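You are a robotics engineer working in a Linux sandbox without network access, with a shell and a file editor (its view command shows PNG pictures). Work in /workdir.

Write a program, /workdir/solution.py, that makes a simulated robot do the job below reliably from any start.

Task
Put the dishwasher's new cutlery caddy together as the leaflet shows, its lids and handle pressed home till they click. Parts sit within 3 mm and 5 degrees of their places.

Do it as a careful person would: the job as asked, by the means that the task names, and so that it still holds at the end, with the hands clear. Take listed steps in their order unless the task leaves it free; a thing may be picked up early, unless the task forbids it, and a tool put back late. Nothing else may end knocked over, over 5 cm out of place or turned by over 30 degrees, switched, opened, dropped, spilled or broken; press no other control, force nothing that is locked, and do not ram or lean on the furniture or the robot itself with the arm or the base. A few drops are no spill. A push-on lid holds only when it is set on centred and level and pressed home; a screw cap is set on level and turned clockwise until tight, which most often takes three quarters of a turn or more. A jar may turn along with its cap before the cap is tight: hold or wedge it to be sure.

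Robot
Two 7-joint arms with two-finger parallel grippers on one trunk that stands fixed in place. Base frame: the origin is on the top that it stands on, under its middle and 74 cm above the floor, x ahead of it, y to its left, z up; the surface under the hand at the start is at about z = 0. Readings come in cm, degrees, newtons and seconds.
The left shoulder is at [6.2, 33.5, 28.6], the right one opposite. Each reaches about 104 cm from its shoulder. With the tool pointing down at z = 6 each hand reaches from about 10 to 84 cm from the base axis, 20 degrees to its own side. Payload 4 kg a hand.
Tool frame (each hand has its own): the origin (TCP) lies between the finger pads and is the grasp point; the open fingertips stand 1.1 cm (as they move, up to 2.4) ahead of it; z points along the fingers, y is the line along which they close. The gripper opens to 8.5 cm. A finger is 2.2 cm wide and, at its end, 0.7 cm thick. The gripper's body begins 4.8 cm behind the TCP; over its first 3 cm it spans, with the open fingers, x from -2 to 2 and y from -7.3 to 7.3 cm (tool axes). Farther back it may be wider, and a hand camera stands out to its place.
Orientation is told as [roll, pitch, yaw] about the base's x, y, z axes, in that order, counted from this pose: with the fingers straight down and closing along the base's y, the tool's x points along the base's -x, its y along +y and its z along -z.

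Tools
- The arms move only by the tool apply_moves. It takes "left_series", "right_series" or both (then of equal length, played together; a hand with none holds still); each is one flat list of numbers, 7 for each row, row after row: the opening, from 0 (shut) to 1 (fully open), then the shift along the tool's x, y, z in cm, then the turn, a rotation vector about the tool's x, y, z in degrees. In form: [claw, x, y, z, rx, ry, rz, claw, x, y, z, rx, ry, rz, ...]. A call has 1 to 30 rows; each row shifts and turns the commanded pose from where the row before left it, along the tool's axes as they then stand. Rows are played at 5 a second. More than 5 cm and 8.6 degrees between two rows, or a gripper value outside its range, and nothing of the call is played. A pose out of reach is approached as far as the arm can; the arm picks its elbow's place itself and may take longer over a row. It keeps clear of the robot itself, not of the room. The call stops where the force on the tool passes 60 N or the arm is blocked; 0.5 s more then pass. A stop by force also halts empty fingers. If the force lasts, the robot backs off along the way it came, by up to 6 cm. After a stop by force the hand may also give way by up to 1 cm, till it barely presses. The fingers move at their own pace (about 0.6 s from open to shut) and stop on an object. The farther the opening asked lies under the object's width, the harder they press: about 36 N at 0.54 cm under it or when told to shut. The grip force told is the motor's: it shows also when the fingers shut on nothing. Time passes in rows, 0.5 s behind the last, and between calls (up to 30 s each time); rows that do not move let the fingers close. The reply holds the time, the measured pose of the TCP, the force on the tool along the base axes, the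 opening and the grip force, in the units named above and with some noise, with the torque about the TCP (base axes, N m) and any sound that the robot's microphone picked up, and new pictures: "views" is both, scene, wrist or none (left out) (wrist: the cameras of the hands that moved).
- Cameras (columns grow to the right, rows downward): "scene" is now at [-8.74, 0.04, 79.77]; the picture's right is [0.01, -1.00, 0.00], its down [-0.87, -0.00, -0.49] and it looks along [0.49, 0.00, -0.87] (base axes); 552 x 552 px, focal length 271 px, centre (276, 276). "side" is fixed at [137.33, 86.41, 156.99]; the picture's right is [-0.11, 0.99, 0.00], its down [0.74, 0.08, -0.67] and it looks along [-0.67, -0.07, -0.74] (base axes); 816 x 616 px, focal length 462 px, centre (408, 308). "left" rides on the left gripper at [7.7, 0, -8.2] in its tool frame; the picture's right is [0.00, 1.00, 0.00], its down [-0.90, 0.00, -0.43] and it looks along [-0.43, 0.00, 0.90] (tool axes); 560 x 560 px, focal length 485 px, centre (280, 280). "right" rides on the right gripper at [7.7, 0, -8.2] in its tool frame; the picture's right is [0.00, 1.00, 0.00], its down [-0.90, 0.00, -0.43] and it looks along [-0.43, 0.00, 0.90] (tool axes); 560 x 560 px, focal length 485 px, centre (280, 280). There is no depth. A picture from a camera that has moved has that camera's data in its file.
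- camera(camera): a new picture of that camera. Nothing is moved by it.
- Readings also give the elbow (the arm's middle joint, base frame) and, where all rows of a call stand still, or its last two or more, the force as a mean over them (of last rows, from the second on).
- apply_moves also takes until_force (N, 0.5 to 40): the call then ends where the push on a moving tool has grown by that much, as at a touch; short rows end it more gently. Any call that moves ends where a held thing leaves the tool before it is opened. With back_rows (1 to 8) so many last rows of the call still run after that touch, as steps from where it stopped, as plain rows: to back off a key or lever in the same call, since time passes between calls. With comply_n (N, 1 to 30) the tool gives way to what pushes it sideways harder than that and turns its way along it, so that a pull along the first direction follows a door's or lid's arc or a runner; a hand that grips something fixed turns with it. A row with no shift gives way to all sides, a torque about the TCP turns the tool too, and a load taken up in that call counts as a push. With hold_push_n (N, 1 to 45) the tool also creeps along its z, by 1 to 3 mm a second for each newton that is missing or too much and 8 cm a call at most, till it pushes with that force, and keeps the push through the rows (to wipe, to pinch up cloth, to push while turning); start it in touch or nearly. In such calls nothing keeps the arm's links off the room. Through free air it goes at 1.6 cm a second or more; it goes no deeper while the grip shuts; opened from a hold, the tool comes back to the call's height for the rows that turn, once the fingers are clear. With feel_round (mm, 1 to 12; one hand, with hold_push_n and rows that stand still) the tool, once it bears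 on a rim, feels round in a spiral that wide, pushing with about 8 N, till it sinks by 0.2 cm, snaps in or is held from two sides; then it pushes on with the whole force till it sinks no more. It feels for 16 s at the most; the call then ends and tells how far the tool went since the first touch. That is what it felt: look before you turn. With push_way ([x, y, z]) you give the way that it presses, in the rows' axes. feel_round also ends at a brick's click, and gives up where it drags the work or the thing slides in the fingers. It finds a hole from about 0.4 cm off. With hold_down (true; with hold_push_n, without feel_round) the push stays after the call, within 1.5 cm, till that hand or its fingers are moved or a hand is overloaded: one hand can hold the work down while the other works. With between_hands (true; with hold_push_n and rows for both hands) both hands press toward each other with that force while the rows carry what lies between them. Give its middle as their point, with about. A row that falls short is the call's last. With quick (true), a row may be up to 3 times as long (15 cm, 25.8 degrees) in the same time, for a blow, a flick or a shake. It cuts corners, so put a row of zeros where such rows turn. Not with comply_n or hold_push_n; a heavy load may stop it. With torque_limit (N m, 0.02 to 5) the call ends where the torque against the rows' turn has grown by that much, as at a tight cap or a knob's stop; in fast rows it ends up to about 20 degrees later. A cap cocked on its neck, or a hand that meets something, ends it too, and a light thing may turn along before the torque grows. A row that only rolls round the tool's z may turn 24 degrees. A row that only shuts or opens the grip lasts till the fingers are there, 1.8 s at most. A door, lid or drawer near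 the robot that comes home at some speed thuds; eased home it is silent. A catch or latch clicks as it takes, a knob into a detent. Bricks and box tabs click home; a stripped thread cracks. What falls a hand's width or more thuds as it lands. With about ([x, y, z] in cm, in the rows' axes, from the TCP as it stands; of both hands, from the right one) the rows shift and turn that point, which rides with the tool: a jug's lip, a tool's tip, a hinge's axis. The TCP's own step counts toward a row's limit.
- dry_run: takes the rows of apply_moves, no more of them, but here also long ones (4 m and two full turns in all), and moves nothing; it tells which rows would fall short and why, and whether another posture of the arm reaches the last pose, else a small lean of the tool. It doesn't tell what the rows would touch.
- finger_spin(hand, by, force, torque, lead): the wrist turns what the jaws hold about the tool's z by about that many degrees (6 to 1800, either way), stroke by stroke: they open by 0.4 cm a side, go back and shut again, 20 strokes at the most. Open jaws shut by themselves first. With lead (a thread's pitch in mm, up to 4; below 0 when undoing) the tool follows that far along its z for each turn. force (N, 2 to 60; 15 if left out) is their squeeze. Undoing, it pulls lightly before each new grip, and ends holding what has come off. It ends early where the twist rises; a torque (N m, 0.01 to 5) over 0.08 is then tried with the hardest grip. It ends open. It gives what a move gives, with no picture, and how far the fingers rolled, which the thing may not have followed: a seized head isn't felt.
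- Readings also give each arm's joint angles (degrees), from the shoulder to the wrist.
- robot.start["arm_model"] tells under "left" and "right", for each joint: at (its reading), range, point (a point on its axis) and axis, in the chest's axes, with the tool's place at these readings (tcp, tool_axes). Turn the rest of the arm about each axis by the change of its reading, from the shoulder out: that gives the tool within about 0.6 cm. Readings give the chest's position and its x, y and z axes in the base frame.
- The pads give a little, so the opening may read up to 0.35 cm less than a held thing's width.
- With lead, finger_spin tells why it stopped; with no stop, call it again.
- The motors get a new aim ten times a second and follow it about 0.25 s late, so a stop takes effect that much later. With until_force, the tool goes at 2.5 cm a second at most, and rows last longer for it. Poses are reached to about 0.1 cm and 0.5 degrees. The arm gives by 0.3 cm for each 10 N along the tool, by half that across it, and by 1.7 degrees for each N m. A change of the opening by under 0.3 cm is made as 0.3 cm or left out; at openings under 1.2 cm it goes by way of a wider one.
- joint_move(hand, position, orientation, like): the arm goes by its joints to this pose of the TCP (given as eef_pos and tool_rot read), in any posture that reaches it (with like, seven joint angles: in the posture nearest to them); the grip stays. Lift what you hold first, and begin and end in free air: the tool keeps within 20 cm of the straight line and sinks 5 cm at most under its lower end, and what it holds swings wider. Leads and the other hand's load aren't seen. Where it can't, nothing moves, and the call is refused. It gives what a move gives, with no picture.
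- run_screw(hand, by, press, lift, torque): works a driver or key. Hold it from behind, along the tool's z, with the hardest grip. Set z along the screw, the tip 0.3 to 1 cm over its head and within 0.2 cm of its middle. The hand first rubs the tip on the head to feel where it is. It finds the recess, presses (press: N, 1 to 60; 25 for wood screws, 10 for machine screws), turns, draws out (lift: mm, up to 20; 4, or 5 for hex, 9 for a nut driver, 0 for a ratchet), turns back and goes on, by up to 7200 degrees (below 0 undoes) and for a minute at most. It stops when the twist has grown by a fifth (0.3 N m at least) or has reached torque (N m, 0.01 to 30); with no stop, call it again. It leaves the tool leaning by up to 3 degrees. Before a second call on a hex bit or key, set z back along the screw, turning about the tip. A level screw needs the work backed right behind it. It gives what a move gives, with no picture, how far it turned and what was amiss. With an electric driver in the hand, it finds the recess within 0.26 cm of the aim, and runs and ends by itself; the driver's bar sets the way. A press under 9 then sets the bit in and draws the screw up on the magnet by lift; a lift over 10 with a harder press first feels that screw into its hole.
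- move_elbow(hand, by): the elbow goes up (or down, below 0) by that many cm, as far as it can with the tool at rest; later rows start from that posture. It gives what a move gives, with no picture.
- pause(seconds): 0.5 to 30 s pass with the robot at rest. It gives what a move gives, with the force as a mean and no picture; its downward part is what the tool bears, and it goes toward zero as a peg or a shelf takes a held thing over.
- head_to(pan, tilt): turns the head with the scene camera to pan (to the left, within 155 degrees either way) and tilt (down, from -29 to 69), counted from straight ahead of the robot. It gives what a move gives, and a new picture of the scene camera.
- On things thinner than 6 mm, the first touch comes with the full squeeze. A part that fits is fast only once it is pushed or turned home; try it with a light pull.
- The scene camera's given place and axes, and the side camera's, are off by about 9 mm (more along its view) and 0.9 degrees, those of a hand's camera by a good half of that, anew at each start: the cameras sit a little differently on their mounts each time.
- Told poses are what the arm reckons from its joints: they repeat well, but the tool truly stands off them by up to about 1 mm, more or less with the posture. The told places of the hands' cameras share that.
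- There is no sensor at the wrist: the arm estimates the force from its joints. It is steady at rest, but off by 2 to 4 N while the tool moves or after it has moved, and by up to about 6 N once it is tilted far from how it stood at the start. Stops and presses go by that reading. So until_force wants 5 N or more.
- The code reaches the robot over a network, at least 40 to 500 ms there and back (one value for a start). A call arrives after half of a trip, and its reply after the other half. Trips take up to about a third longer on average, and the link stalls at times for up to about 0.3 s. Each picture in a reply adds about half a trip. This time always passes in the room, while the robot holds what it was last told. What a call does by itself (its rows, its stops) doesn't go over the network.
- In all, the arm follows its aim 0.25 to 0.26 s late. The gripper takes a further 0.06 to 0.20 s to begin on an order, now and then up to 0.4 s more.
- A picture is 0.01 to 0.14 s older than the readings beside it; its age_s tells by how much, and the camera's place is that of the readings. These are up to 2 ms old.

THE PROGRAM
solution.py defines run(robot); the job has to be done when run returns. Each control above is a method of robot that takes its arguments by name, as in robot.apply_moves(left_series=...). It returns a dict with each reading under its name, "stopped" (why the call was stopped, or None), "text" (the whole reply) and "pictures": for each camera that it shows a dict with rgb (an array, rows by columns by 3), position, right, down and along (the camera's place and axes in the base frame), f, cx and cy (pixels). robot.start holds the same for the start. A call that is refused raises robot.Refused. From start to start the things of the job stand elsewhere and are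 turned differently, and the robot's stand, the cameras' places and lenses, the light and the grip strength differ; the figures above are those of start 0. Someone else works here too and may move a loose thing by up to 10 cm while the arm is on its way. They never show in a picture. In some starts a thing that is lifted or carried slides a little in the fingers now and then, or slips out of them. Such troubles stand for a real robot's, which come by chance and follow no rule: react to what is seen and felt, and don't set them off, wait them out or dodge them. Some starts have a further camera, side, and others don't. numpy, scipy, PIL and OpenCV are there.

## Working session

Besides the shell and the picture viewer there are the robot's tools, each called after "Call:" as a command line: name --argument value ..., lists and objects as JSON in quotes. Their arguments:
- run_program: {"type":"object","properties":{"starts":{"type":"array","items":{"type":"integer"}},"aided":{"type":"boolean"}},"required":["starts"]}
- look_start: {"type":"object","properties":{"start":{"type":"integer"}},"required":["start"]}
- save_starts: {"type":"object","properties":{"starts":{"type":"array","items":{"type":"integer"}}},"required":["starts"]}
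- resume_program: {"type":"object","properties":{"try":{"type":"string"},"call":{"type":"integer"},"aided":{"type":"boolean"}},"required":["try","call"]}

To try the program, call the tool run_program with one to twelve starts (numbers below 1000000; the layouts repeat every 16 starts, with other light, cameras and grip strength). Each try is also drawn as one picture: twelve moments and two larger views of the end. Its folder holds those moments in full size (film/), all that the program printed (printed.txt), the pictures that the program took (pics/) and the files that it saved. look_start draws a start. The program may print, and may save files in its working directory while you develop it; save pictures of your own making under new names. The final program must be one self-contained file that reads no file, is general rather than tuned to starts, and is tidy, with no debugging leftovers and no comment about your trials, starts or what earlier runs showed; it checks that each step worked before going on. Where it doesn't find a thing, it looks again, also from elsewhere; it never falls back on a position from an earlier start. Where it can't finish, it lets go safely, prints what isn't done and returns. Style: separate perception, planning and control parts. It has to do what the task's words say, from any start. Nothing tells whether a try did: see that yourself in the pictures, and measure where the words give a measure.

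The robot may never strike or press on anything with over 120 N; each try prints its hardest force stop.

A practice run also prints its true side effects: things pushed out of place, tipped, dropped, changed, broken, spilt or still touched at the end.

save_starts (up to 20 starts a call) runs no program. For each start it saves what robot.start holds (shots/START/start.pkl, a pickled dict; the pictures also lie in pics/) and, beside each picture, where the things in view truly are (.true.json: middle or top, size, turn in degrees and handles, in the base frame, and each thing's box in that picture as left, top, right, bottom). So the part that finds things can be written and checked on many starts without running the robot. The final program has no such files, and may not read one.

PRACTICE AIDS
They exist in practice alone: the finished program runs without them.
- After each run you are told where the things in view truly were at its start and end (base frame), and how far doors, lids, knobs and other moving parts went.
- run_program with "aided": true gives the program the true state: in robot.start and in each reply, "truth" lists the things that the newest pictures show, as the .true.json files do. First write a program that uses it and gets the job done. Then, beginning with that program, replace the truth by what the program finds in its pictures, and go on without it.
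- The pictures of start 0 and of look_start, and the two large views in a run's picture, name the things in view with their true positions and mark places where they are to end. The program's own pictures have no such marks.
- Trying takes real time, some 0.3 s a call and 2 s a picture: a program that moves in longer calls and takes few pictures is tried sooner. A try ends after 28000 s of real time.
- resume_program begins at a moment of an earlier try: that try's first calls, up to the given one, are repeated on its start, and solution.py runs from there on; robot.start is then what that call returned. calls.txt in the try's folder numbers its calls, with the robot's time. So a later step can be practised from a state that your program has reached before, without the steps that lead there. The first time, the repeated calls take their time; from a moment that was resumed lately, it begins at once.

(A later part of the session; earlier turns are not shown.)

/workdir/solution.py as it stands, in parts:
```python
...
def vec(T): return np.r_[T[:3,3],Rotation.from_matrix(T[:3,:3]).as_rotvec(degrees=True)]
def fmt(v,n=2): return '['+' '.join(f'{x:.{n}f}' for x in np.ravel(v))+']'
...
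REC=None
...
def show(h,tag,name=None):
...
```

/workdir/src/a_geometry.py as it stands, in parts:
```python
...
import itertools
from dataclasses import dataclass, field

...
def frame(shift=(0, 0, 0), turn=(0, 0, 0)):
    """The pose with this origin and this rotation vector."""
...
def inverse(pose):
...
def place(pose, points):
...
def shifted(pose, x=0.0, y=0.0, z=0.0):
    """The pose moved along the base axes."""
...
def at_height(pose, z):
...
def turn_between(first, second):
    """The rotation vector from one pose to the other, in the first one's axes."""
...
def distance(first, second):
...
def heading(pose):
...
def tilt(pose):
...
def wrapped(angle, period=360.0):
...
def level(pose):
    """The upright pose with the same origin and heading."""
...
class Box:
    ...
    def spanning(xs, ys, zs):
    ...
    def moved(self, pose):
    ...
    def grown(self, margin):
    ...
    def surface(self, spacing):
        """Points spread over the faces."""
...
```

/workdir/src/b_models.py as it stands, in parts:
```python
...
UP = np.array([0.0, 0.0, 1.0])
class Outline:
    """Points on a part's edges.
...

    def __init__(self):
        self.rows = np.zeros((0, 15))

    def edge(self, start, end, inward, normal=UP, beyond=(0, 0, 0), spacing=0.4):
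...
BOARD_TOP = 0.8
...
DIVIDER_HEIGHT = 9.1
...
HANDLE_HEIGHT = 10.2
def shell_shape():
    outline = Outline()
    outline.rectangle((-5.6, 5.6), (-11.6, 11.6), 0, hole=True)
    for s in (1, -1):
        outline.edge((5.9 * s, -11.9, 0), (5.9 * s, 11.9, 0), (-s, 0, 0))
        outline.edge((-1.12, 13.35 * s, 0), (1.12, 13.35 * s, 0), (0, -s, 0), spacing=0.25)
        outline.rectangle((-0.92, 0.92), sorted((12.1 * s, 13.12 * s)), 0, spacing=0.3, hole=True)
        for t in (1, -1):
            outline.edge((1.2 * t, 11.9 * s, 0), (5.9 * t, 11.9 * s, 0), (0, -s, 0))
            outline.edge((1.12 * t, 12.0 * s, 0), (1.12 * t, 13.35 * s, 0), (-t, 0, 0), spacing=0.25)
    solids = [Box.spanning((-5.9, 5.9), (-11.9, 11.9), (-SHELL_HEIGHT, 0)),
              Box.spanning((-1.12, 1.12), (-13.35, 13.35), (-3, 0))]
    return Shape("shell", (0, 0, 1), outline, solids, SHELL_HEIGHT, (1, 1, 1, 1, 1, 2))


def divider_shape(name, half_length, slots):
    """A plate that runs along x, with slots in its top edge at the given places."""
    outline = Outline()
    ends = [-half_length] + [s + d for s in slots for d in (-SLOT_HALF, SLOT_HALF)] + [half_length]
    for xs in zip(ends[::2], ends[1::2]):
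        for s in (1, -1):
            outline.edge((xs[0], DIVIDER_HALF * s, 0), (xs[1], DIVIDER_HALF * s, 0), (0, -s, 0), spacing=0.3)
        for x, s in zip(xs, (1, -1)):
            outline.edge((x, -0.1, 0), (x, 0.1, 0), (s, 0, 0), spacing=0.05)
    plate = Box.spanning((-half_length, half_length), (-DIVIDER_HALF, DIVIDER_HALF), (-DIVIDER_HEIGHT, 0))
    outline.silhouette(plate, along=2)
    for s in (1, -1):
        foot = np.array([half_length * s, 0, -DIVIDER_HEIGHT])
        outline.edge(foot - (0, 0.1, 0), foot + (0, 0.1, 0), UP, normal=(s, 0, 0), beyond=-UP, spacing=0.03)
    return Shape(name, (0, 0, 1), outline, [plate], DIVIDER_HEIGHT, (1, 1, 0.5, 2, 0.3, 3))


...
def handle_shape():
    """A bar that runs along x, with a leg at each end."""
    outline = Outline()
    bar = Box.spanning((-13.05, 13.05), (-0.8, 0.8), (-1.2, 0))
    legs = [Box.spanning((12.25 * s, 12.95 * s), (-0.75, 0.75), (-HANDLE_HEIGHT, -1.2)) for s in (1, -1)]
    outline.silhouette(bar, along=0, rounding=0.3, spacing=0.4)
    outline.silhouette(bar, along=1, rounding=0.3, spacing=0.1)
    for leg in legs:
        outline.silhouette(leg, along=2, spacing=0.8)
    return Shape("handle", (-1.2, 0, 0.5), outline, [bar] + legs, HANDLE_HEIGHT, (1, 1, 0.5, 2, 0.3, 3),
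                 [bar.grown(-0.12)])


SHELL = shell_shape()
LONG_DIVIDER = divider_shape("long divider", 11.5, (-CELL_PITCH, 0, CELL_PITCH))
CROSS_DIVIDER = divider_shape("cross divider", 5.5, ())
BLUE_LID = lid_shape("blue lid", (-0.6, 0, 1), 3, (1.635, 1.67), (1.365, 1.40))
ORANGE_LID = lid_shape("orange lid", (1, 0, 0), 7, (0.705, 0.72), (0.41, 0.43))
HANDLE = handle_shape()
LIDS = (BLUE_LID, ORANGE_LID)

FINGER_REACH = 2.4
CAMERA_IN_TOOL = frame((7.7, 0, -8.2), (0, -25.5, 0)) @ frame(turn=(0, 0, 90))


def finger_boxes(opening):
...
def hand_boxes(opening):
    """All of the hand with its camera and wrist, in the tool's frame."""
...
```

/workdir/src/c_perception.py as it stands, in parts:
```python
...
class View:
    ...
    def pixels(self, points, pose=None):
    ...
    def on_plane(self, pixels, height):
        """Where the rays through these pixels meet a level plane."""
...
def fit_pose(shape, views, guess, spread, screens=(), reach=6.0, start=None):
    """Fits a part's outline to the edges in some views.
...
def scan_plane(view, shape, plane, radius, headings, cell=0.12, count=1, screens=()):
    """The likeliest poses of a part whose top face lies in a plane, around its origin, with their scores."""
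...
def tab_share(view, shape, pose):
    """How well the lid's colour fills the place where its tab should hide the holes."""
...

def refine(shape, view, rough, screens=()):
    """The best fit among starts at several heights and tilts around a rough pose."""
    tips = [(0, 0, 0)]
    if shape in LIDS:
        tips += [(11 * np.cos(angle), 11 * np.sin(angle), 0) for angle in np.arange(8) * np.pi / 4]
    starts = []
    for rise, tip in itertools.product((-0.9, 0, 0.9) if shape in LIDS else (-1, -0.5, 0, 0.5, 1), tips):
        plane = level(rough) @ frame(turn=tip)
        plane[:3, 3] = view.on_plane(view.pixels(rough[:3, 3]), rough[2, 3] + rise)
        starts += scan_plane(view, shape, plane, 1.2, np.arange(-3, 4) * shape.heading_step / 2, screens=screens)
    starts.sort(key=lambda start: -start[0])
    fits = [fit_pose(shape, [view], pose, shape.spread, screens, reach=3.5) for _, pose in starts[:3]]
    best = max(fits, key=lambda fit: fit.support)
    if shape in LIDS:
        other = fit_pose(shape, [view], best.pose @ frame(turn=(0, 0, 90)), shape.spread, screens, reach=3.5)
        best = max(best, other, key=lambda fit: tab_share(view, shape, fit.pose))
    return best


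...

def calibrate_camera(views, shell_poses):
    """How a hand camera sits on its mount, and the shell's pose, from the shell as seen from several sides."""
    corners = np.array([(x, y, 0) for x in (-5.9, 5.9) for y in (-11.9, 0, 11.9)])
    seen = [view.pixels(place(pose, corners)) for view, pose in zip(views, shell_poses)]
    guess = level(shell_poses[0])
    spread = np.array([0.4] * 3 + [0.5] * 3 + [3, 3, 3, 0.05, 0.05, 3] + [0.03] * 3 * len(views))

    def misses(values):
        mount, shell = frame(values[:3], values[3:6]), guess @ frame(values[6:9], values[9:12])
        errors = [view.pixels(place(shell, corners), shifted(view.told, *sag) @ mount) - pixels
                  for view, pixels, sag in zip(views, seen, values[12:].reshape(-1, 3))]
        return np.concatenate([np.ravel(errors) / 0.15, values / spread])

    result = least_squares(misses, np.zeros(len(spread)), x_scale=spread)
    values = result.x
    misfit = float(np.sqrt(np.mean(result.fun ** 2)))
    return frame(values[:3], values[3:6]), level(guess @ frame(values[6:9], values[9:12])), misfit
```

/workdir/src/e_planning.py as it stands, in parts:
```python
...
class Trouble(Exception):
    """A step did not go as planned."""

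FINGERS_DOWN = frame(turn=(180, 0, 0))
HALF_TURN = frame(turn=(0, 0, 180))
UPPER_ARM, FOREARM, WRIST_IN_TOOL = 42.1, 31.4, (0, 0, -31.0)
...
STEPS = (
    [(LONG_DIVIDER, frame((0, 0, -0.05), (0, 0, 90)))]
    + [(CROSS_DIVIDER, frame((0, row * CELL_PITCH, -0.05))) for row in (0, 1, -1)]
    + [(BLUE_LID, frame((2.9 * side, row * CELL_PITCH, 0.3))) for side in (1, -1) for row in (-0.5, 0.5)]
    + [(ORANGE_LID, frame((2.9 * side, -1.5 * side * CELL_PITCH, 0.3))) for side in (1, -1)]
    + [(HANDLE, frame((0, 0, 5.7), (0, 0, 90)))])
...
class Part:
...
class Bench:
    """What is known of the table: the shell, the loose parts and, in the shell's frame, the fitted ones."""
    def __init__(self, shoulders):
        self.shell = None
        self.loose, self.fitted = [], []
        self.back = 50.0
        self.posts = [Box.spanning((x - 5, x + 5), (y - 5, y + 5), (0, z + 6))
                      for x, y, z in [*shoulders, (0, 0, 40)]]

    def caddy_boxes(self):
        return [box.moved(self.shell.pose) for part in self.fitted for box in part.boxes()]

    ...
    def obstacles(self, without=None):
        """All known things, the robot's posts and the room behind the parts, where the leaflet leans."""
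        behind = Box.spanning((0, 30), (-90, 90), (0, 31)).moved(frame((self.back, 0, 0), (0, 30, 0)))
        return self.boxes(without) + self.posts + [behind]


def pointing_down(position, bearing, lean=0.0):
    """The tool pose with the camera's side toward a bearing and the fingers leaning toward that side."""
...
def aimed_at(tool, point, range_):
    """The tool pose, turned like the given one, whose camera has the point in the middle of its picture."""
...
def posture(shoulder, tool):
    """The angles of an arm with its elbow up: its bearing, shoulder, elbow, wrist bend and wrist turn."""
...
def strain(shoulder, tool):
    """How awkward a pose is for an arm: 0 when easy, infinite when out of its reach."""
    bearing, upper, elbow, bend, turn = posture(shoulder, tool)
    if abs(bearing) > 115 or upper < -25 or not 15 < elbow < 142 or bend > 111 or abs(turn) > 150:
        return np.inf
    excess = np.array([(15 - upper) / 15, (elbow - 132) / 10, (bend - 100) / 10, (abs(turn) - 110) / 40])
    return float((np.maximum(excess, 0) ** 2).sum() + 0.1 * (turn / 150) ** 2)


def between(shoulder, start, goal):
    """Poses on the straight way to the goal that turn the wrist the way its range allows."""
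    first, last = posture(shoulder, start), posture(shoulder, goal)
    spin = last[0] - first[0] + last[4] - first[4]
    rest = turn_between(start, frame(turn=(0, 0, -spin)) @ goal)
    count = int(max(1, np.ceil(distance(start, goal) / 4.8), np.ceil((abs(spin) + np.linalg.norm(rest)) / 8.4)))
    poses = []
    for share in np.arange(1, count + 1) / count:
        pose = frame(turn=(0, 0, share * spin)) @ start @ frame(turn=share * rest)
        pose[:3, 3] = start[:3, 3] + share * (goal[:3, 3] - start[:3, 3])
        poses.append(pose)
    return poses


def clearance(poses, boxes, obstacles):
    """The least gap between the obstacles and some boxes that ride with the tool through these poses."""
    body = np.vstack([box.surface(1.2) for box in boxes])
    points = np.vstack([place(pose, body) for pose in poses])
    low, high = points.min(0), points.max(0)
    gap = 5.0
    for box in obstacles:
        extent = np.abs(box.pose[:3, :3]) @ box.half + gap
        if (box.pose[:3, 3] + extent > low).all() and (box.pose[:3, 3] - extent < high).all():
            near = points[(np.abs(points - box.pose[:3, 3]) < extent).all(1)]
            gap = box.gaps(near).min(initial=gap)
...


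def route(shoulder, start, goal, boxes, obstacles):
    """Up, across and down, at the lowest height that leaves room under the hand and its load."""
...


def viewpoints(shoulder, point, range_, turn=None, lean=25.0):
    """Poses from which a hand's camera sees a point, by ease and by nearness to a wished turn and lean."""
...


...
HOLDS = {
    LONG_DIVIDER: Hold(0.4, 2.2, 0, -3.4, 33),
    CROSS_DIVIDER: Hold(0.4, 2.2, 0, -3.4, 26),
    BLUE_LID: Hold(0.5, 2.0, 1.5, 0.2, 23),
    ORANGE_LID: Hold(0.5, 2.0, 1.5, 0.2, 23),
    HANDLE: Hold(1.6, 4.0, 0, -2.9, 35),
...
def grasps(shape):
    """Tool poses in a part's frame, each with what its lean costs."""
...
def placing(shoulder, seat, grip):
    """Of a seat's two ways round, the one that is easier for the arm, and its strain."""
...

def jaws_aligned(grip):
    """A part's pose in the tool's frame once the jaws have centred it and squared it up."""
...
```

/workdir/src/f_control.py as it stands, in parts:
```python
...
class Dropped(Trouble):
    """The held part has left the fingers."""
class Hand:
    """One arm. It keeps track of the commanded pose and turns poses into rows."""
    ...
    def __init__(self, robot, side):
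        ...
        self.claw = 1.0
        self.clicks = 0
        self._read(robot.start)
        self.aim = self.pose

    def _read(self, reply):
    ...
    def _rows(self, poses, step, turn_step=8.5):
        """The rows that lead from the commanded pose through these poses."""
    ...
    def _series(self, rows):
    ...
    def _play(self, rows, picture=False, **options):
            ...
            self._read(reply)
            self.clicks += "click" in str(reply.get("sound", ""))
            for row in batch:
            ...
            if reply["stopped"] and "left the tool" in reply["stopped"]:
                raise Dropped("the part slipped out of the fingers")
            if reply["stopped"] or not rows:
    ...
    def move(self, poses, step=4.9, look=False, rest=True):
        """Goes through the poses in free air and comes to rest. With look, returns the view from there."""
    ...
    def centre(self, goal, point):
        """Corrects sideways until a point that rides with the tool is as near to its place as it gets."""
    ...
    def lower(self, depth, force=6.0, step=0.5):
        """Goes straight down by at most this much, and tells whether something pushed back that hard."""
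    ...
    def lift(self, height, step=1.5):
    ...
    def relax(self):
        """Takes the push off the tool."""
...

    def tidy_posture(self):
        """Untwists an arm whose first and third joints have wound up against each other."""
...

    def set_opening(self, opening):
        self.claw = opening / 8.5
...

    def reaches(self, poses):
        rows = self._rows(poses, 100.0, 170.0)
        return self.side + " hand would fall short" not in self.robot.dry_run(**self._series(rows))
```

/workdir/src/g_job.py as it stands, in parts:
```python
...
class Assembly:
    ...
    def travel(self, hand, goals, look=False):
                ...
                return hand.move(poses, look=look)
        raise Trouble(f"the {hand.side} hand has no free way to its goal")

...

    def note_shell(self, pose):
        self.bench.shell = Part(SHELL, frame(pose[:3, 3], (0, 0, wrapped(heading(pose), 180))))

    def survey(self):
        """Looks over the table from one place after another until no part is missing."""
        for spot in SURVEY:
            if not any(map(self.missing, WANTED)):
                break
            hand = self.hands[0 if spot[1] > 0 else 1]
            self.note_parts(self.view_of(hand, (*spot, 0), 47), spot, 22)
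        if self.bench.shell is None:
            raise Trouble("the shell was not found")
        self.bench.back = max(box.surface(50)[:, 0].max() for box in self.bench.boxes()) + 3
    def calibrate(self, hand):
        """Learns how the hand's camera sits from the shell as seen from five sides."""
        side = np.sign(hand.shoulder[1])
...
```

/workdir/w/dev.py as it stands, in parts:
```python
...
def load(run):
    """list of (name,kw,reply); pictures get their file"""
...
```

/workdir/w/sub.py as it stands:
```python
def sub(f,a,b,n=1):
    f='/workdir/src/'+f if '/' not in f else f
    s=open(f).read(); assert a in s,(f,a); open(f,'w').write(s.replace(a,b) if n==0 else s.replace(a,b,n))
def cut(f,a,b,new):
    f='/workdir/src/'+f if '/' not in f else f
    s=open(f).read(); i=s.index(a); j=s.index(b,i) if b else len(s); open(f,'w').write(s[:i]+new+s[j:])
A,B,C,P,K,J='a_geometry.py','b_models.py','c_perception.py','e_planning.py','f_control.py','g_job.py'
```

```bash
cd /workdir
python3 - <<'EOF'
exec(open('w/sub.py').read())
sub(A,"from dataclasses import dataclass, field","from dataclasses import dataclass, field, replace")
# ---- models
sub(B,"""    for s in (1, -1):
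        foot = np.array([half_length * s, 0, -DIVIDER_HEIGHT])
        outline.edge(foot - (0, 0.1, 0), foot + (0, 0.1, 0), UP, normal=(s, 0, 0), beyond=-UP, spacing=0.03)
""","")
sub(B,"""    def __init__(self):
        self.rows = np.zeros((0, 15))
""","""    def __init__(self, rows=np.zeros((0, 15))):
        self.rows = rows

    def skyline(self):
        \"\"\"The same edges, each counting only where the wall under it is turned away.\"\"\"
        return Outline(np.hstack([self.rows[:, :12], -self.rows[:, 6:9]]))
""")
sub(B,"SHELL_HEIGHT, (1, 1, 1, 1, 1, 2))","SHELL_HEIGHT, (1, 1, 0.08, 0.1, 0.1, 2))")
sub(B,"DIVIDER_HEIGHT, (1, 1, 0.5, 2, 0.3, 3))","DIVIDER_HEIGHT, (1, 1, 0.03, 2, 0.2, 3))")
sub(B,"HANDLE_HEIGHT, (1, 1, 0.5, 2, 0.3, 3),","HANDLE_HEIGHT, (1, 1, 0.03, 2, 0.2, 3),")
sub(B,"""LIDS = (BLUE_LID, ORANGE_LID)
""","""LIDS = (BLUE_LID, ORANGE_LID)

# Against the pale caddy a lid is told by its hue and by the edges that no wall adjoins.
OVER_CADDY = {lid: replace(lid, colour=hue, outline=lid.outline.skyline())
              for lid, hue in zip(LIDS, ((-1, 0, 1), (1, 0, -1)))}
""")
# ---- perception
cut(C,"def refine(","def calibrate_camera",'''def refine(shape, view, rough, screens=(), rises=(0,), radius=1.2):
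    """The best fit among starts at several heights, and for a lid at several tilts, around a rough pose."""
    tips = [(0, 0, 0)]
    if shape in LIDS:
        rises = (-0.8, 0, 0.8)
        tips += [(11 * np.cos(angle), 11 * np.sin(angle), 0) for angle in np.arange(8) * np.pi / 4]
    starts = []
    for rise, tip in itertools.product(rises, tips):
        plane = level(rough) @ frame(turn=tip)
        plane[:3, 3] = view.on_plane(view.pixels(rough[:3, 3]), rough[2, 3] + rise)
        starts += scan_plane(view, shape, plane, radius, np.arange(-3, 4) * shape.heading_step / 2, screens=screens)
    starts.sort(key=lambda start: -start[0])
    fits = [fit_pose(shape, [view], pose, shape.spread, screens, reach=3.5) for _, pose in starts[:3]]
    best = max(fits, key=lambda fit: fit.support)
    if shape in LIDS:
        other = fit_pose(shape, [view], best.pose @ frame(turn=(0, 0, 90)), shape.spread, screens, reach=3.5)
        best = max(best, other, key=lambda fit: tab_share(view, shape, fit.pose))
    return best


def search(shape, view, middle, radius, screens=(), count=1, rises=(0,)):
    """The upright parts of one kind that a view shows around a place, best first."""
    plane = frame((*middle[:2], BOARD_TOP + shape.height))
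    headings = np.arange(-90, 0 if shape in LIDS else 90, shape.heading_step)
    cell = 0.12 if shape in LIDS else 0.2
    found = [refine(shape, view, pose, screens, rises)
             for score, pose in scan_plane(view, shape, plane, radius, headings, cell, count, screens) if score > 0.12]
    return sorted(found, key=lambda sighting: -sighting.support)


def held_lid(shape, view, expected):
    """A lid in the fingers, which may have slid down or, less often, along them or round."""
    def best(alongs, tips):
        starts = [shifted(expected, z=-slide) @ frame((along, 0, 0), (0, tip, 0))
                  for slide, along, tip in itertools.product(np.arange(-0.2, 1.3, 0.2), alongs, tips)]
        fits = [fit_pose(OVER_CADDY[shape], [view], pose, (0.08, 0.03, 0.15, 0.3, 1, 0.3), reach=5) for pose in starts]
        return max(fits, key=lambda fit: fit.support - 0.05 * distance(fit.pose, expected))
    sighting = best([0], [0])
    return sighting if sighting.support > 0.6 else best(np.arange(-3, 4) * 0.25, np.arange(-2, 3) * 6)


''')
# ---- planning
sub(P,"""    def caddy_boxes(self):""","""    def shell_shape(self):
        \"\"\"The shell, with the lids and the handle that hide parts of its rim.\"\"\"
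        covers = [part for part in self.fitted if part.shape in (*LIDS, HANDLE)]
        return replace(SHELL, screens=[box for part in covers for box in part.boxes()])

    def caddy_boxes(self):""")
sub(P,"[(15 - upper) / 15,","[(15 - upper) / 10,")
cut(P,"def between(","def clearance",'''def between(shoulder, start, goal, arc):
    """Poses on the way to the goal, straight or in an arc round the shoulder, that keep the wrist in its range."""
    first, last = posture(shoulder, start), posture(shoulder, goal)
    swing = last[0] - first[0]
    spin = swing + last[4] - first[4]
    rest = turn_between(start, frame(turn=(0, 0, -spin)) @ goal)
    radii = [np.linalg.norm((place(pose, WRIST_IN_TOOL) - shoulder)[:2]) for pose in (start, goal)]
    length = max(distance(start, goal), np.radians(abs(swing)) * np.mean(radii) if arc else 0)
    count = int(max(1, np.ceil(length / 4.5), np.ceil((abs(spin) + np.linalg.norm(rest)) / 8.4)))
    poses = []
    for share in np.arange(1, count + 1) / count:
        pose = frame(turn=(0, 0, share * spin)) @ start @ frame(turn=share * rest)
        pose[:3, 3] = start[:3, 3] + share * (goal[:3, 3] - start[:3, 3])
        if arc:
            wrist = place(frame(shoulder, (0, 0, first[0] + share * swing)), (np.interp(share, (0, 1), radii), 0, 0))
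            pose[:2, 3] += (wrist - place(pose, WRIST_IN_TOOL))[:2]
        poses.append(pose)
    return poses


''')
cut(P,"def route(","def viewpoints",'''def routes(shoulder, start, goal, boxes, obstacles):
    """Ways up, across and down, each at the lowest height that leaves room under the hand and its load."""
    parts_level = Box.spanning((-50, 100), (-100, 100), (0, BOARD_TOP + HANDLE_HEIGHT))
    for arc in (True, False):
        for height in np.arange(max(start[2, 3], goal[2, 3]), 46, 2.0):
            above = at_height(start, height)
            across = [above] + between(shoulder, above, at_height(goal, height), arc)
            if clearance(across, boxes, obstacles + [parts_level]) > 2.5:
                yield across + [goal]
                break


''')
sub(P,"""def jaws_aligned(""",'''def tap_pattern(step, along, across):
    """Offsets along and across a part, nearest first, at which to feel for its way in."""
    grid = itertools.product(range(-along, along + 1), range(-across, across + 1))
    return step * np.array(sorted(grid, key=lambda spot: (spot[0] / along) ** 2 + (spot[1] / across) ** 2))


def jaws_aligned(''')
# ---- control
sub(K,"        self.clicks = 0\n","        self.clicks = 0         # how often something was heard to click home\n")
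sub(K,"""self.clicks += "click" in str(reply.get("sound", ""))""","""self.clicks += sum(str(reply.get("heard")).count(word) for word in ("snap", "click"))""")
sub(K,"""                raise Dropped("the part slipped out of the fingers")""","""                name, self.load = self.load.shape.name if self.load else "part", None
                raise Dropped(f"the {name} slipped out of the fingers")""")
cut(K,"    def tidy_posture","    def set_opening",'''    def untwist(self):
        """Brings the arm into the posture with its elbow up and its joints in mid-range."""
        bearing, upper, elbow, bend, turn = posture(self.shoulder, self.pose)
        like = np.array([bearing * self.joint_sense, upper, 0, elbow, 0, bend, turn * self.joint_sense])
        angles = Rotation.from_matrix(self.pose[:3, :3] @ np.diag([-1, 1, -1])).as_euler("xyz", degrees=True)
        try:
            self._read(self.robot.joint_move(hand=self.side, position=self.pose[:3, 3].tolist(),
                                             orientation=angles.tolist(), like=like.tolist()))
        except self.robot.Refused:
            return
        self.aim = self.pose

''')
cut(K,"    def reaches(","",'''    def reaches(self, poses):
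        rows = self._rows(poses[::-(len(poses) // 25 + 1)][::-1], 100.0, 170.0)
        return self.side + " hand would fall short" not in self.robot.dry_run(**self._series(rows))

    def boxes(self):
        return hand_boxes(max(self.opening, 8.5 * self.claw)) + (self.load.boxes() if self.load else [])


class Arms:
    """Both arms, of which one works while the other waits at the side."""

    HIGH = 29.0         # from this height of the tool on, an arm may change its posture

    def __init__(self, robot):
        self.hands = [Hand(robot, "left"), Hand(robot, "right")]
        self.bench = Bench([hand.shoulder for hand in self.hands])
        self.out = list(self.hands)

    def other(self, hand):
        return self.hands[1 - self.hands.index(hand)]

    def use(self, hand):
        """Makes room for one hand, or with None parks both."""
        for other in [other for other in self.out if other is not hand]:
            x, y = other.shoulder[:2]
            self._go(other, [pointing_down((x + 30, y + aside * np.sign(y), 30), bearing)
                             for aside in (30, 18) for bearing in (0, 60 * np.sign(y))])
        self.out = [hand] if hand else []

    def way(self, hand, goal, onward=()):
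        """A free way to a goal from which the arm also reaches some further poses, or None."""
        obstacles = self.bench.obstacles()
        if clearance([goal], hand.boxes(), obstacles) > 0.8:
            for poses in routes(hand.shoulder, hand.aim, goal, hand.boxes(), obstacles):
                if hand.reaches(poses + list(onward)):
                    return poses
        return None

    def untwist(self, hand, limit):
        """Resets an arm whose upper arm has rolled further than a limit."""
        if abs(hand.joints[2]) > limit:
            if hand.pose[2, 3] < self.HIGH:
                hand.lift(self.HIGH + 1 - hand.pose[2, 3], step=4)
            hand.untwist()

    def _go(self, hand, goals, look=False):
        for limit in (np.inf if hand.load else 90, 20):
            self.untwist(hand, limit)
            for goal in goals[:10]:
                poses = self.way(hand, goal)
                if poses:
                    return hand.move(poses, look=look)
        raise Trouble(f"the {hand.side} hand has no free way to its goal")

    def travel(self, hand, goals, look=False):
        """Goes to the first of some poses that is free and in reach."""
        self.use(hand)
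        return self._go(hand, goals, look)

    def view_of(self, hand, point, range_, turn=None, lean=25.0):
        hand.claw = 1.0
        boxes, obstacles = hand.boxes(), self.bench.obstacles()
        goals = (goal for goal in viewpoints(hand.shoulder, np.array(point, float), range_, turn, lean)
                 if clearance([goal], boxes, obstacles) > 2.5)
        return self.travel(hand, list(itertools.islice(goals, 10)), look=True)
''')
EOF
cat > src/g_scout.py <<'EOF'


# ----------------------------------------------------------------------------------------------
# Looking round
# ----------------------------------------------------------------------------------------------

WANTED = {LONG_DIVIDER: 1, CROSS_DIVIDER: 3, HANDLE: 1, BLUE_LID: 4, ORANGE_LID: 2}
SURE = {LONG_DIVIDER: 0.72, CROSS_DIVIDER: 0.72, HANDLE: 0.6, BLUE_LID: 0.85, ORANGE_LID: 0.85}
ENOUGH_POINTS = {LONG_DIVIDER: 150, CROSS_DIVIDER: 80, HANDLE: 90, BLUE_LID: 140, ORANGE_LID: 140}
SURVEY = ((31, 5), (29, 34), (33, -30), (31, -14), (40, -25), (20, 15), (20, -15), (40, 25), (28, -50), (28, 48))
SURVEY_RANGE, CADDY_RANGE = 47, 31
ROUGH_SHELL = replace(SHELL, spread=(1, 1, 1, 1, 1, 2))     # as seen by a camera that is not yet calibrated
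ROUGH_RISES = np.arange(-1.5, 1.6, 0.5)


def shows_shell(sighting):
    return sighting.support > 0.7 and sighting.points > 150


class Scout:
    """Takes the hand cameras where they are needed and keeps the bench up to date."""

    def __init__(self, arms):
        self.arms, self.bench = arms, arms.bench

    def views(self, spots):
        """A view of each spot in turn, from the nearer hand unless that one holds something."""
        for spot in spots:
            hand = self.arms.hands[0 if spot[1] > 0 else 1]
            try:
                yield spot, self.arms.view_of(self.arms.other(hand) if hand.load else hand, (*spot, 0), SURVEY_RANGE)
            except Unreachable:
                continue

    def find_shell(self, shape, rises=(0,)):
        last = [self.bench.shell.pose[:2, 3]] if self.bench.shell else []
        for spot, view in self.views([*last, *SURVEY]):
            for sighting in filter(shows_shell, search(shape, view, spot, 20, count=2, rises=rises)):
                return self.bench.note_shell(sighting.pose)
        raise Trouble("the shell was not found")

    def calibrate(self, hand):
        """Learns how the hand's camera sits from the shell as seen from five sides."""
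        side = np.sign(hand.shoulder[1])
        for _ in range(3):
            hand.mount = np.eye(4)
            views, poses = [], []
            for turn, lean in ((135, 25), (65, 5), (0, -10), (-65, 5), (-135, 25)):
                shell = self.bench.shell.pose
                view = self.arms.view_of(hand, shell[:3, 3], CADDY_RANGE, turn * side, lean)
                sighting = refine(ROUGH_SHELL, view, shell, rises=ROUGH_RISES, radius=3.5)
                if shows_shell(sighting):
                    views.append(view)
                    poses.append(sighting.pose)
            if len(views) >= 4:
                mount, shell, misfit = calibrate_camera(views, poses)
                if misfit < 1.2:
                    hand.mount = mount
                    return self.bench.note_shell(shell)
            self.find_shell(ROUGH_SHELL, ROUGH_RISES)
        raise Trouble(f"the {hand.side} camera could not be calibrated")

    def missing(self, shape):
        return WANTED[shape] - sum(part.shape is shape for part in self.bench.loose + self.bench.fitted)

    def survey(self, first=()):
        """Finds the loose parts anew, looking from one place after another until none is missing."""
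        self.bench.loose = []
        for spot, view in self.views([*first, *SURVEY]):
            for shape in filter(self.missing, WANTED):
                screens = [box.grown(0.5) for box in self.bench.boxes()]
                for sighting in search(shape, view, spot, 22, screens, self.missing(shape) + 1):
                    sure = sighting.support > SURE[shape] and sighting.points >= ENOUGH_POINTS[shape]
                    if sure and self.missing(shape) and self.bench.has_room(shape, sighting.pose):
                        self.bench.loose.append(Part(shape, sighting.pose))
            if not any(map(self.missing, WANTED)):
                break

    def view_caddy(self, hand, turn=None):
        """Looks at the caddy from above and measures where it stands."""
        for _ in range(2):
            view = self.arms.view_of(hand, self.bench.shell.pose[:3, 3], CADDY_RANGE, turn)
            sighting = refine(self.bench.shell_shape(), view, self.bench.shell.pose)
            if shows_shell(sighting):
                self.bench.note_shell(sighting.pose)
                return view
            self.find_shell(self.bench.shell_shape())
        raise Trouble("the caddy could not be measured")

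    def seated(self, view, shape, seat):
        """Whether a view shows a part in its seat."""
        expected = self.bench.shell.pose @ seat
        covers = [box.moved(self.bench.shell.pose) for part in self.bench.fitted if part.shape in (*LIDS, HANDLE)
                  and part.pose is not seat for box in part.boxes()]
        sighting = fit_pose(OVER_CADDY.get(shape, shape), [view], expected, (0.15, 0.15, 0.1, 0.3, 0.3, 1), covers, 4)
        return sighting.support > 0.45 and distance(sighting.pose, expected) < 0.35
EOF
git mv 2>/dev/null; rm src/g_job.py; cat > src/h_job.py <<'EOF'


# ----------------------------------------------------------------------------------------------
# The job
# ----------------------------------------------------------------------------------------------

class Assembly:
    ATTEMPTS = 8

    def __init__(self, robot):
        self.arms = Arms(robot)
        self.bench = self.arms.bench
        self.scout = Scout(self.arms)
        self.origin = None      # where the part that is being fitted was taken from

    # Picking up

    def approach(self, part, seat):
        """Brings a hand to where it sees a part and can go on to take it. Returns it, its grasp and its view."""
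        hold = HOLDS[part.shape]
        for limit in (90, 20):
            for hand, grasp in itertools.islice(grasp_options(self.arms.hands, self.bench, part, seat), 8):
                self.arms.use(hand)
                self.arms.untwist(hand, limit)
                tool = part.pose @ grasp
                hand.claw = hold.opening / 8.5
                poses = self.arms.way(hand, aimed_at(tool, part.pose[:3, 3], hold.range_), [shifted(tool, z=5), tool])
                if poses:
                    hand.claw = 1.0
                    return hand, grasp, hand.move(poses, look=True)
        raise Unreachable(f"the {part.shape.name} is out of reach")

    def pick(self, part, seat):
        shape, hold = part.shape, HOLDS[part.shape]
        stand = (lambda pose: pose) if shape in LIDS else level
        others = self.bench.boxes(without=part)
        hand, grasp, first = self.approach(part, seat)
        sighting = refine(shape, first, part.pose, others)
        if sighting.support < SURE[shape] - 0.12 or abs(wrapped(heading(sighting.pose) - heading(part.pose), 180)) > 15:
            raise Trouble(f"the {shape.name} is not where it was")
        part.pose = turned_like(sighting.pose, part.pose)
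        gap = hold.top - hold.tips + 2.5
        hand.claw = hold.opening / 8.5
        second = hand.move([shifted(stand(part.pose) @ grasp, z=gap)], look=True)
        part.pose = fit_pose(shape, [first, second], part.pose, shape.spread, others, reach=4).pose
        if fit_pose(shape, [second], part.pose, [0.03] * 6, others, reach=3).support < 0.4:
            raise Trouble(f"the {shape.name} has moved")
        tool = stand(part.pose) @ grasp
        hand.move([shifted(tool, z=gap - 1.5)], rest=False)
        if hand.lower(hand.aim[2, 3] - tool[2, 3], force=8):
            raise Trouble(f"the fingers met something over the {shape.name}")
        hand.centre(tool, (0, 0, FINGER_REACH))
        hand.set_opening(0)
        if abs(hand.opening - hold.width) > 0.25:
            hand.set_opening(hold.opening)
            raise Trouble(f"the {shape.name} is not in the fingers")
        self.bench.loose.remove(part)
        hand.load = Part(shape, jaws_aligned(inverse(hand.pose) @ stand(part.pose)))
        hand.lift(4)
        return hand

    # Setting in

    def hover(self, hand, seat):
        """Carries the held part over its seat and measures both there. Returns the tool's pose for the seat."""
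        shape = hand.load.shape
        target, _ = placing(hand.shoulder, self.bench.shell.pose @ seat, hand.load.pose)
        way_round = inverse(self.bench.shell.pose) @ target
        over = shifted(target, z=shape.height - seat[2, 3] + 3.0)
        view = self.arms.travel(hand, [over @ inverse(hand.load.pose)], look=True)
        if abs(hand.opening - HOLDS[shape].width) > 0.25:
            hand.load = None
            raise Trouble(f"the {shape.name} is no longer in the fingers")
        if shape in LIDS:
            hand.load.pose = inverse(hand.pose) @ held_lid(shape, view, hand.pose @ hand.load.pose).pose
        held = [box.moved(hand.pose).grown(0.15) for box in hand.load.boxes()]
        shell = fit_pose(self.bench.shell_shape(), [view], self.bench.shell.pose, (0.1, 0.1, 0.05, 0.05, 0.05, 0.3),
                         held, reach=6)
        if shell.support < 0.6:
            raise Trouble("the caddy has moved")
        self.bench.note_shell(shell.pose)
        return self.bench.shell.pose @ way_round @ inverse(hand.load.pose)

    def come_down(self, hand, goal, gap):
        """Brings the held part's foot to a small gap over the rim, straight above its seat."""
        foot = place(hand.load.pose, (0, 0, -hand.load.shape.height))
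        hand.move([at_height(goal, hand.aim[2, 3])], step=1.0, rest=False)
        if not hand.lower(place(hand.pose, foot)[2] - self.bench.shell.pose[2, 3] - gap):
            hand.centre(goal, foot)

    def feel_in(self, hand, floor, past, pattern, step=0.5):
        """Lowers the tool toward one height, tapping round for the way in until it gets past another."""
        middle, axes = hand.aim, level(hand.aim @ hand.load.pose)[:3, :2]
        for offset in pattern:
            if offset.any():
                hand.lift(0.25)
                hand.move([at_height(shifted(middle, *axes @ offset), hand.aim[2, 3])])
            hand.lower(hand.aim[2, 3] - floor, step=step)
            if hand.pose[2, 3] < past:
                return
        raise Trouble(f"the {hand.load.shape.name} does not go in")

    def set_divider(self, hand, goal):
        shape, home = hand.load.shape, goal[2, 3]
        floor = home - 0.4 if shape is LONG_DIVIDER else home - HOLDS[shape].tips + 0.4
        self.come_down(hand, goal, 0.8)
        self.feel_in(hand, floor, home + DIVIDER_HEIGHT - 1.5, tap_pattern(0.13, 3, 1))
        if hand.pose[2, 3] > floor + 0.5:
            self.feel_in(hand, floor, floor + (0.5 if shape is CROSS_DIVIDER else 2), tap_pattern(0.07, 2, 2))
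        self.let_go(hand, 5)
        hand.set_opening(0)
        hand.lower(hand.aim[2, 3] - self.bench.shell.pose[2, 3])
        proud = place(hand.pose, (0, 0, FINGER_REACH))[2] - self.bench.shell.pose[2, 3]
        hand.lift(5)

    def set_lid(self, hand, goal):
        clicks = hand.clicks
        self.come_down(hand, goal, 0.3)
        self.feel_in(hand, goal[2, 3] - 0.6, goal[2, 3] + 0.33, tap_pattern(0.1, 3, 2), step=0.2)
        for force in (25, 40, 40):
            if hand.clicks == clicks:
                hand.lower(2.5, force, step=0.15)
        if hand.clicks == clicks:
            raise Trouble(f"the {hand.load.shape.name} did not click")
        self.let_go(hand, 5)

    def set_handle(self, hand, goal):
        self.come_down(hand, goal, 0.8)
        self.feel_in(hand, goal[2, 3] - 2, goal[2, 3] + 3, tap_pattern(0.15, 3, 2), step=0.3)
        for force in (10, 15, 20, 25, 30, 35, 40, 40):
            hand.lower(3.0, force, step=0.15)
        self.let_go(hand, 5)

    def let_go(self, hand, rise):
        hand.relax()
        opening, hand.load = HOLDS[hand.load.shape].opening, None
        hand.set_opening(opening)
        hand.lift(rise)

    # The steps

    def holder(self):
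        return next((hand for hand in self.arms.hands if hand.load), None)

    def fit_part(self, shape, seat):
        hand = self.holder()
        if hand is None:
            parts = [part for part in self.bench.loose if part.shape is shape]
            if not parts:
                raise Trouble(f"no {shape.name} was found")
            part = min(parts, key=lambda part: distance(part.pose, self.bench.shell.pose @ seat))
            self.origin = part.pose
            hand = self.pick(part, seat)
        goal = self.hover(hand, seat)
        (self.set_lid if shape in LIDS else self.set_handle if shape is HANDLE else self.set_divider)(hand, goal)
        self.bench.fitted.append(Part(shape, seat))
        self.scout.seated(self.scout.view_caddy(hand), shape, seat)

    def recover(self):
        """Takes the working hand clear and finds the caddy and, unless one is held, the loose parts anew."""
        spots = [hand.pose[:2, 3] for hand in self.arms.out]
        for hand in self.arms.out:
            hand.lift(max(0.0, 26 - hand.pose[2, 3]))
        holder = self.holder()
        self.scout.view_caddy(self.arms.other(holder) if holder else (self.arms.out or self.arms.hands)[0])
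        if not holder:
            self.scout.survey(spots)

    def run(self):
        self.scout.find_shell(ROUGH_SHELL, ROUGH_RISES)
        for hand in self.arms.hands:
            self.scout.calibrate(hand)
        self.scout.survey()
        self.fit_all()

    def fit_all(self):
        while len(self.bench.fitted) < len(STEPS):
            step = len(self.bench.fitted)
            for attempt in range(3):
                try:
                    if attempt:
                        self.recover()
                    if len(self.bench.fitted) == step:
                        self.fit_part(*STEPS[step])
                    break
                except Trouble as trouble:
                    print("Trouble:", trouble)
            else:
                raise Trouble("giving up")
        self.arms.use(None)


def run(robot):
    Assembly(robot).run()
EOF
python3 - <<'EOF'
exec(open('/workdir/w/sub.py').read())
sub(P,'''FINGERS_DOWN =''','''class Unreachable(Trouble):
    """An arm has no free way to where it should go."""


FINGERS_DOWN =''')
sub(K,'raise Trouble(f"the {hand.side} hand has no free','raise Unreachable(f"the {hand.side} hand has no free')
sub(P,"        self.back = 50.0\n","")
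sub(P,"""    def shell_shape(self):""",'''    def note_shell(self, pose):
        self.shell = Part(SHELL, frame(pose[:3, 3], (0, 0, wrapped(heading(pose), 180))))

    def has_room(self, shape, pose):
        """Whether a part could be at this pose without running through a known one."""
        core = Box.spanning((-0.4 * shape.length, 0.4 * shape.length), (0, 0), (-shape.height, -0.6 * shape.height))
        return (all(distance(part.pose, pose) > 3 for part in self.loose)
                and clearance([pose], [core], self.boxes()) > -0.15)

    def shell_shape(self):''')
sub(P,"""        behind = Box.spanning((0, 30), (-90, 90), (0, 31)).moved(frame((self.back, 0, 0), (0, 30, 0)))
""","""        back = max([box.surface(50)[:, 0].max() + 3 for box in self.boxes()] + [self.back_line()])
        behind = Box.spanning((0, 30), (-90, 90), (0, 31)).moved(frame((back, 0, 0), (0, 30, 0)))
""")
sub(P,"""        back = max([box.surface(50)[:, 0].max() + 3 for box in self.boxes()] + [self.back_line()])
        behind = Box.spanning((0, 30), (-90, 90), (0, 31)).moved(frame((back, 0, 0), (0, 30, 0)))
""","""        self.back = max([self.back] + [box.surface(50)[:, 0].max() + 3 for box in self.boxes()])
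        behind = Box.spanning((0, 30), (-90, 90), (0, 31)).moved(frame((self.back, 0, 0), (0, 30, 0)))
""")
sub(P,"        self.loose, self.fitted = [], []\n","        self.loose, self.fitted = [], []\n        self.back = 42.0        # up to this distance ahead the table is known to hold only parts\n")
sub(P,'''def tap_pattern(''','''def grasp_options(hands, bench, part, seat):
    """The ways to take a part and bring it to its seat, easiest first: each a hand and its grasp."""
    ranked = []
    for hand, (cost, grasp) in itertools.product(hands, grasps(part.shape)):
        tool = part.pose @ grasp
        cost += strain(hand.shoulder, tool) + strain(hand.shoulder, shifted(tool, z=10))
        cost += placing(hand.shoulder, bench.shell.pose @ seat, inverse(grasp))[1]
        ranked.append((cost + distance(frame(hand.shoulder), tool) / 30, hand, grasp))
    boxes, obstacles = hand_boxes(HOLDS[part.shape].opening), bench.obstacles(without=part)
    for cost, hand, grasp in sorted(ranked, key=lambda entry: entry[0]):
        descent = [shifted(part.pose @ grasp, z=z) for z in range(0, 15, 2)]
        if cost < np.inf and clearance(descent, boxes, obstacles) > 0.3:
            yield hand, grasp


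def turned_like(pose, other):
    """Of a part's two ways round, the one nearer to another pose."""
    return pose if pose[:3, 0] @ other[:3, 0] > 0 else pose @ HALF_TURN


def tap_pattern(''')
EOF
cat > w/z_trace.py <<'EOF'
import sys as _sys
def _wrap(owner,name,after):
    f=getattr(owner,name) if owner else globals()[name]
    def g(*a,**k):
        r=f(*a,**k)
        after(r,*a,**k); return r
    setattr(owner,name,g) if owner else globals().__setitem__(name,g)
def _nm(h): return h.load.shape.name if h.load else None
def _fit(r,shape,views,guess,*a,**k):
    c=_sys._getframe(2).f_code.co_name
    if c not in ('refine','<listcomp>','<genexpr>','best','<lambda>'): print(f'      #{REC.n} fit[{c}] {shape.name} {r.support:.2f}/{r.points} d{fmt(vec(inverse(guess)@r.pose))} at{fmt(r.pose[:3,3])}')
_wrap(None,'fit_pose',_fit)
def _ref(r,shape,view,rough,*a,**k):
    if _sys._getframe(2).f_code.co_name not in ('search','<listcomp>') or r.support>.58: print(f'      #{REC.n} refine {shape.name} {r.support:.2f}/{r.points} at{fmt(r.pose[:3,3])} h{heading(r.pose):.1f} t{tilt(r.pose):.1f}')
_wrap(None,'refine',_ref)
_wrap(None,'held_lid',lambda r,s,v,e: print(f'      #{REC.n} held {s.name} {r.support:.2f}/{r.points} d{fmt(vec(inverse(e)@r.pose))}'))
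_wrap(None,'calibrate_camera',lambda r,*a: print('   mount',fmt(vec(r[0])),'shell',fmt(vec(r[1])),'misfit %.2f'%r[2],len(a[0])))
_wrap(Hand,'lower',lambda r,h,d,force=6,**k: show(h,f'lower({d:.2f},{force}) {"HIT" if r else "free"}',_nm(h)))
_wrap(Hand,'lift',lambda r,h,d,**k: d>.5 and show(h,f'lift({d:.1f})',_nm(h)))
_wrap(Hand,'untwist',lambda r,h: print('   untwist',h.side,h.joints))
_wrap(Hand,'set_opening',lambda r,h,d: show(h,f'opening({d:.1f})',_nm(h)))
_wrap(Hand,'centre',lambda r,h,g,p: show(h,f'centre err{fmt((place(h.pose,p)-place(g,p))[:2])} rot{fmt(turn_between(g,h.pose),1)}',_nm(h)))
_wrap(Assembly,'hover',lambda r,s,h,*a: (show(h,'hover',_nm(h)),print('      grip',fmt(vec(h.load.pose@FINGERS_DOWN)),h.joints,'goal',fmt(r[:3,3]))))
_wrap(Assembly,'pick',lambda h,s,*a: print('      grip',fmt(vec(h.load.pose@FINGERS_DOWN)),h.joints))
_wrap(Scout,'survey',lambda r,s,*a: print('   survey #',REC.n,[(p.shape.name,fmt(p.pose[:3,3],1)) for p in s.bench.loose]))
def _state(s):
    _pickle.dump(dict(call=REC.n,mounts=[h.mount for h in s.arms.hands],out=[h.side for h in s.arms.out],shell=s.bench.shell.pose,back=s.bench.back,loose=[(p.shape.name,p.pose) for p in s.bench.loose],fitted=[(p.shape.name,p.pose) for p in s.bench.fitted]),open(f'state{REC.n}.pkl','wb'))
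_fp=Assembly.fit_part
def _fit_part(s,shape,seat): print('==',shape.name,fmt(seat[:3,3]),'#',REC.n,'t',REC.last.get('t')); _state(s); return _fp(s,shape,seat)
Assembly.fit_part=_fit_part
def restore(robot,state):
    st=_pickle.loads(state); a=Assembly(robot); S={s.name:s for s in WANTED}
    for h,m in zip(a.arms.hands,st['mounts']): h.mount=m; h.claw=min(1,h.opening/8.5)
    a.arms.out=[h for h in a.arms.hands if h.side in st['out']]
    a.bench.shell=Part(SHELL,st['shell']); a.bench.back=st['back']
    a.bench.loose=[Part(S[n],p) for n,p in st['loose']]; a.bench.fitted=[Part(S[n],p) for n,p in st['fitted']]
    return a
EOF
sed -i "s/^A,B,C,P,K,J=.*/A,B,C,P,K,S,J='a_geometry.py','b_models.py','c_perception.py','e_planning.py','f_control.py','g_scout.py','h_job.py'/" w/sub.py
./build.sh dev; python3 -m pyflakes solution.py 2>/dev/null | head
```

```text
1301 solution.py
```

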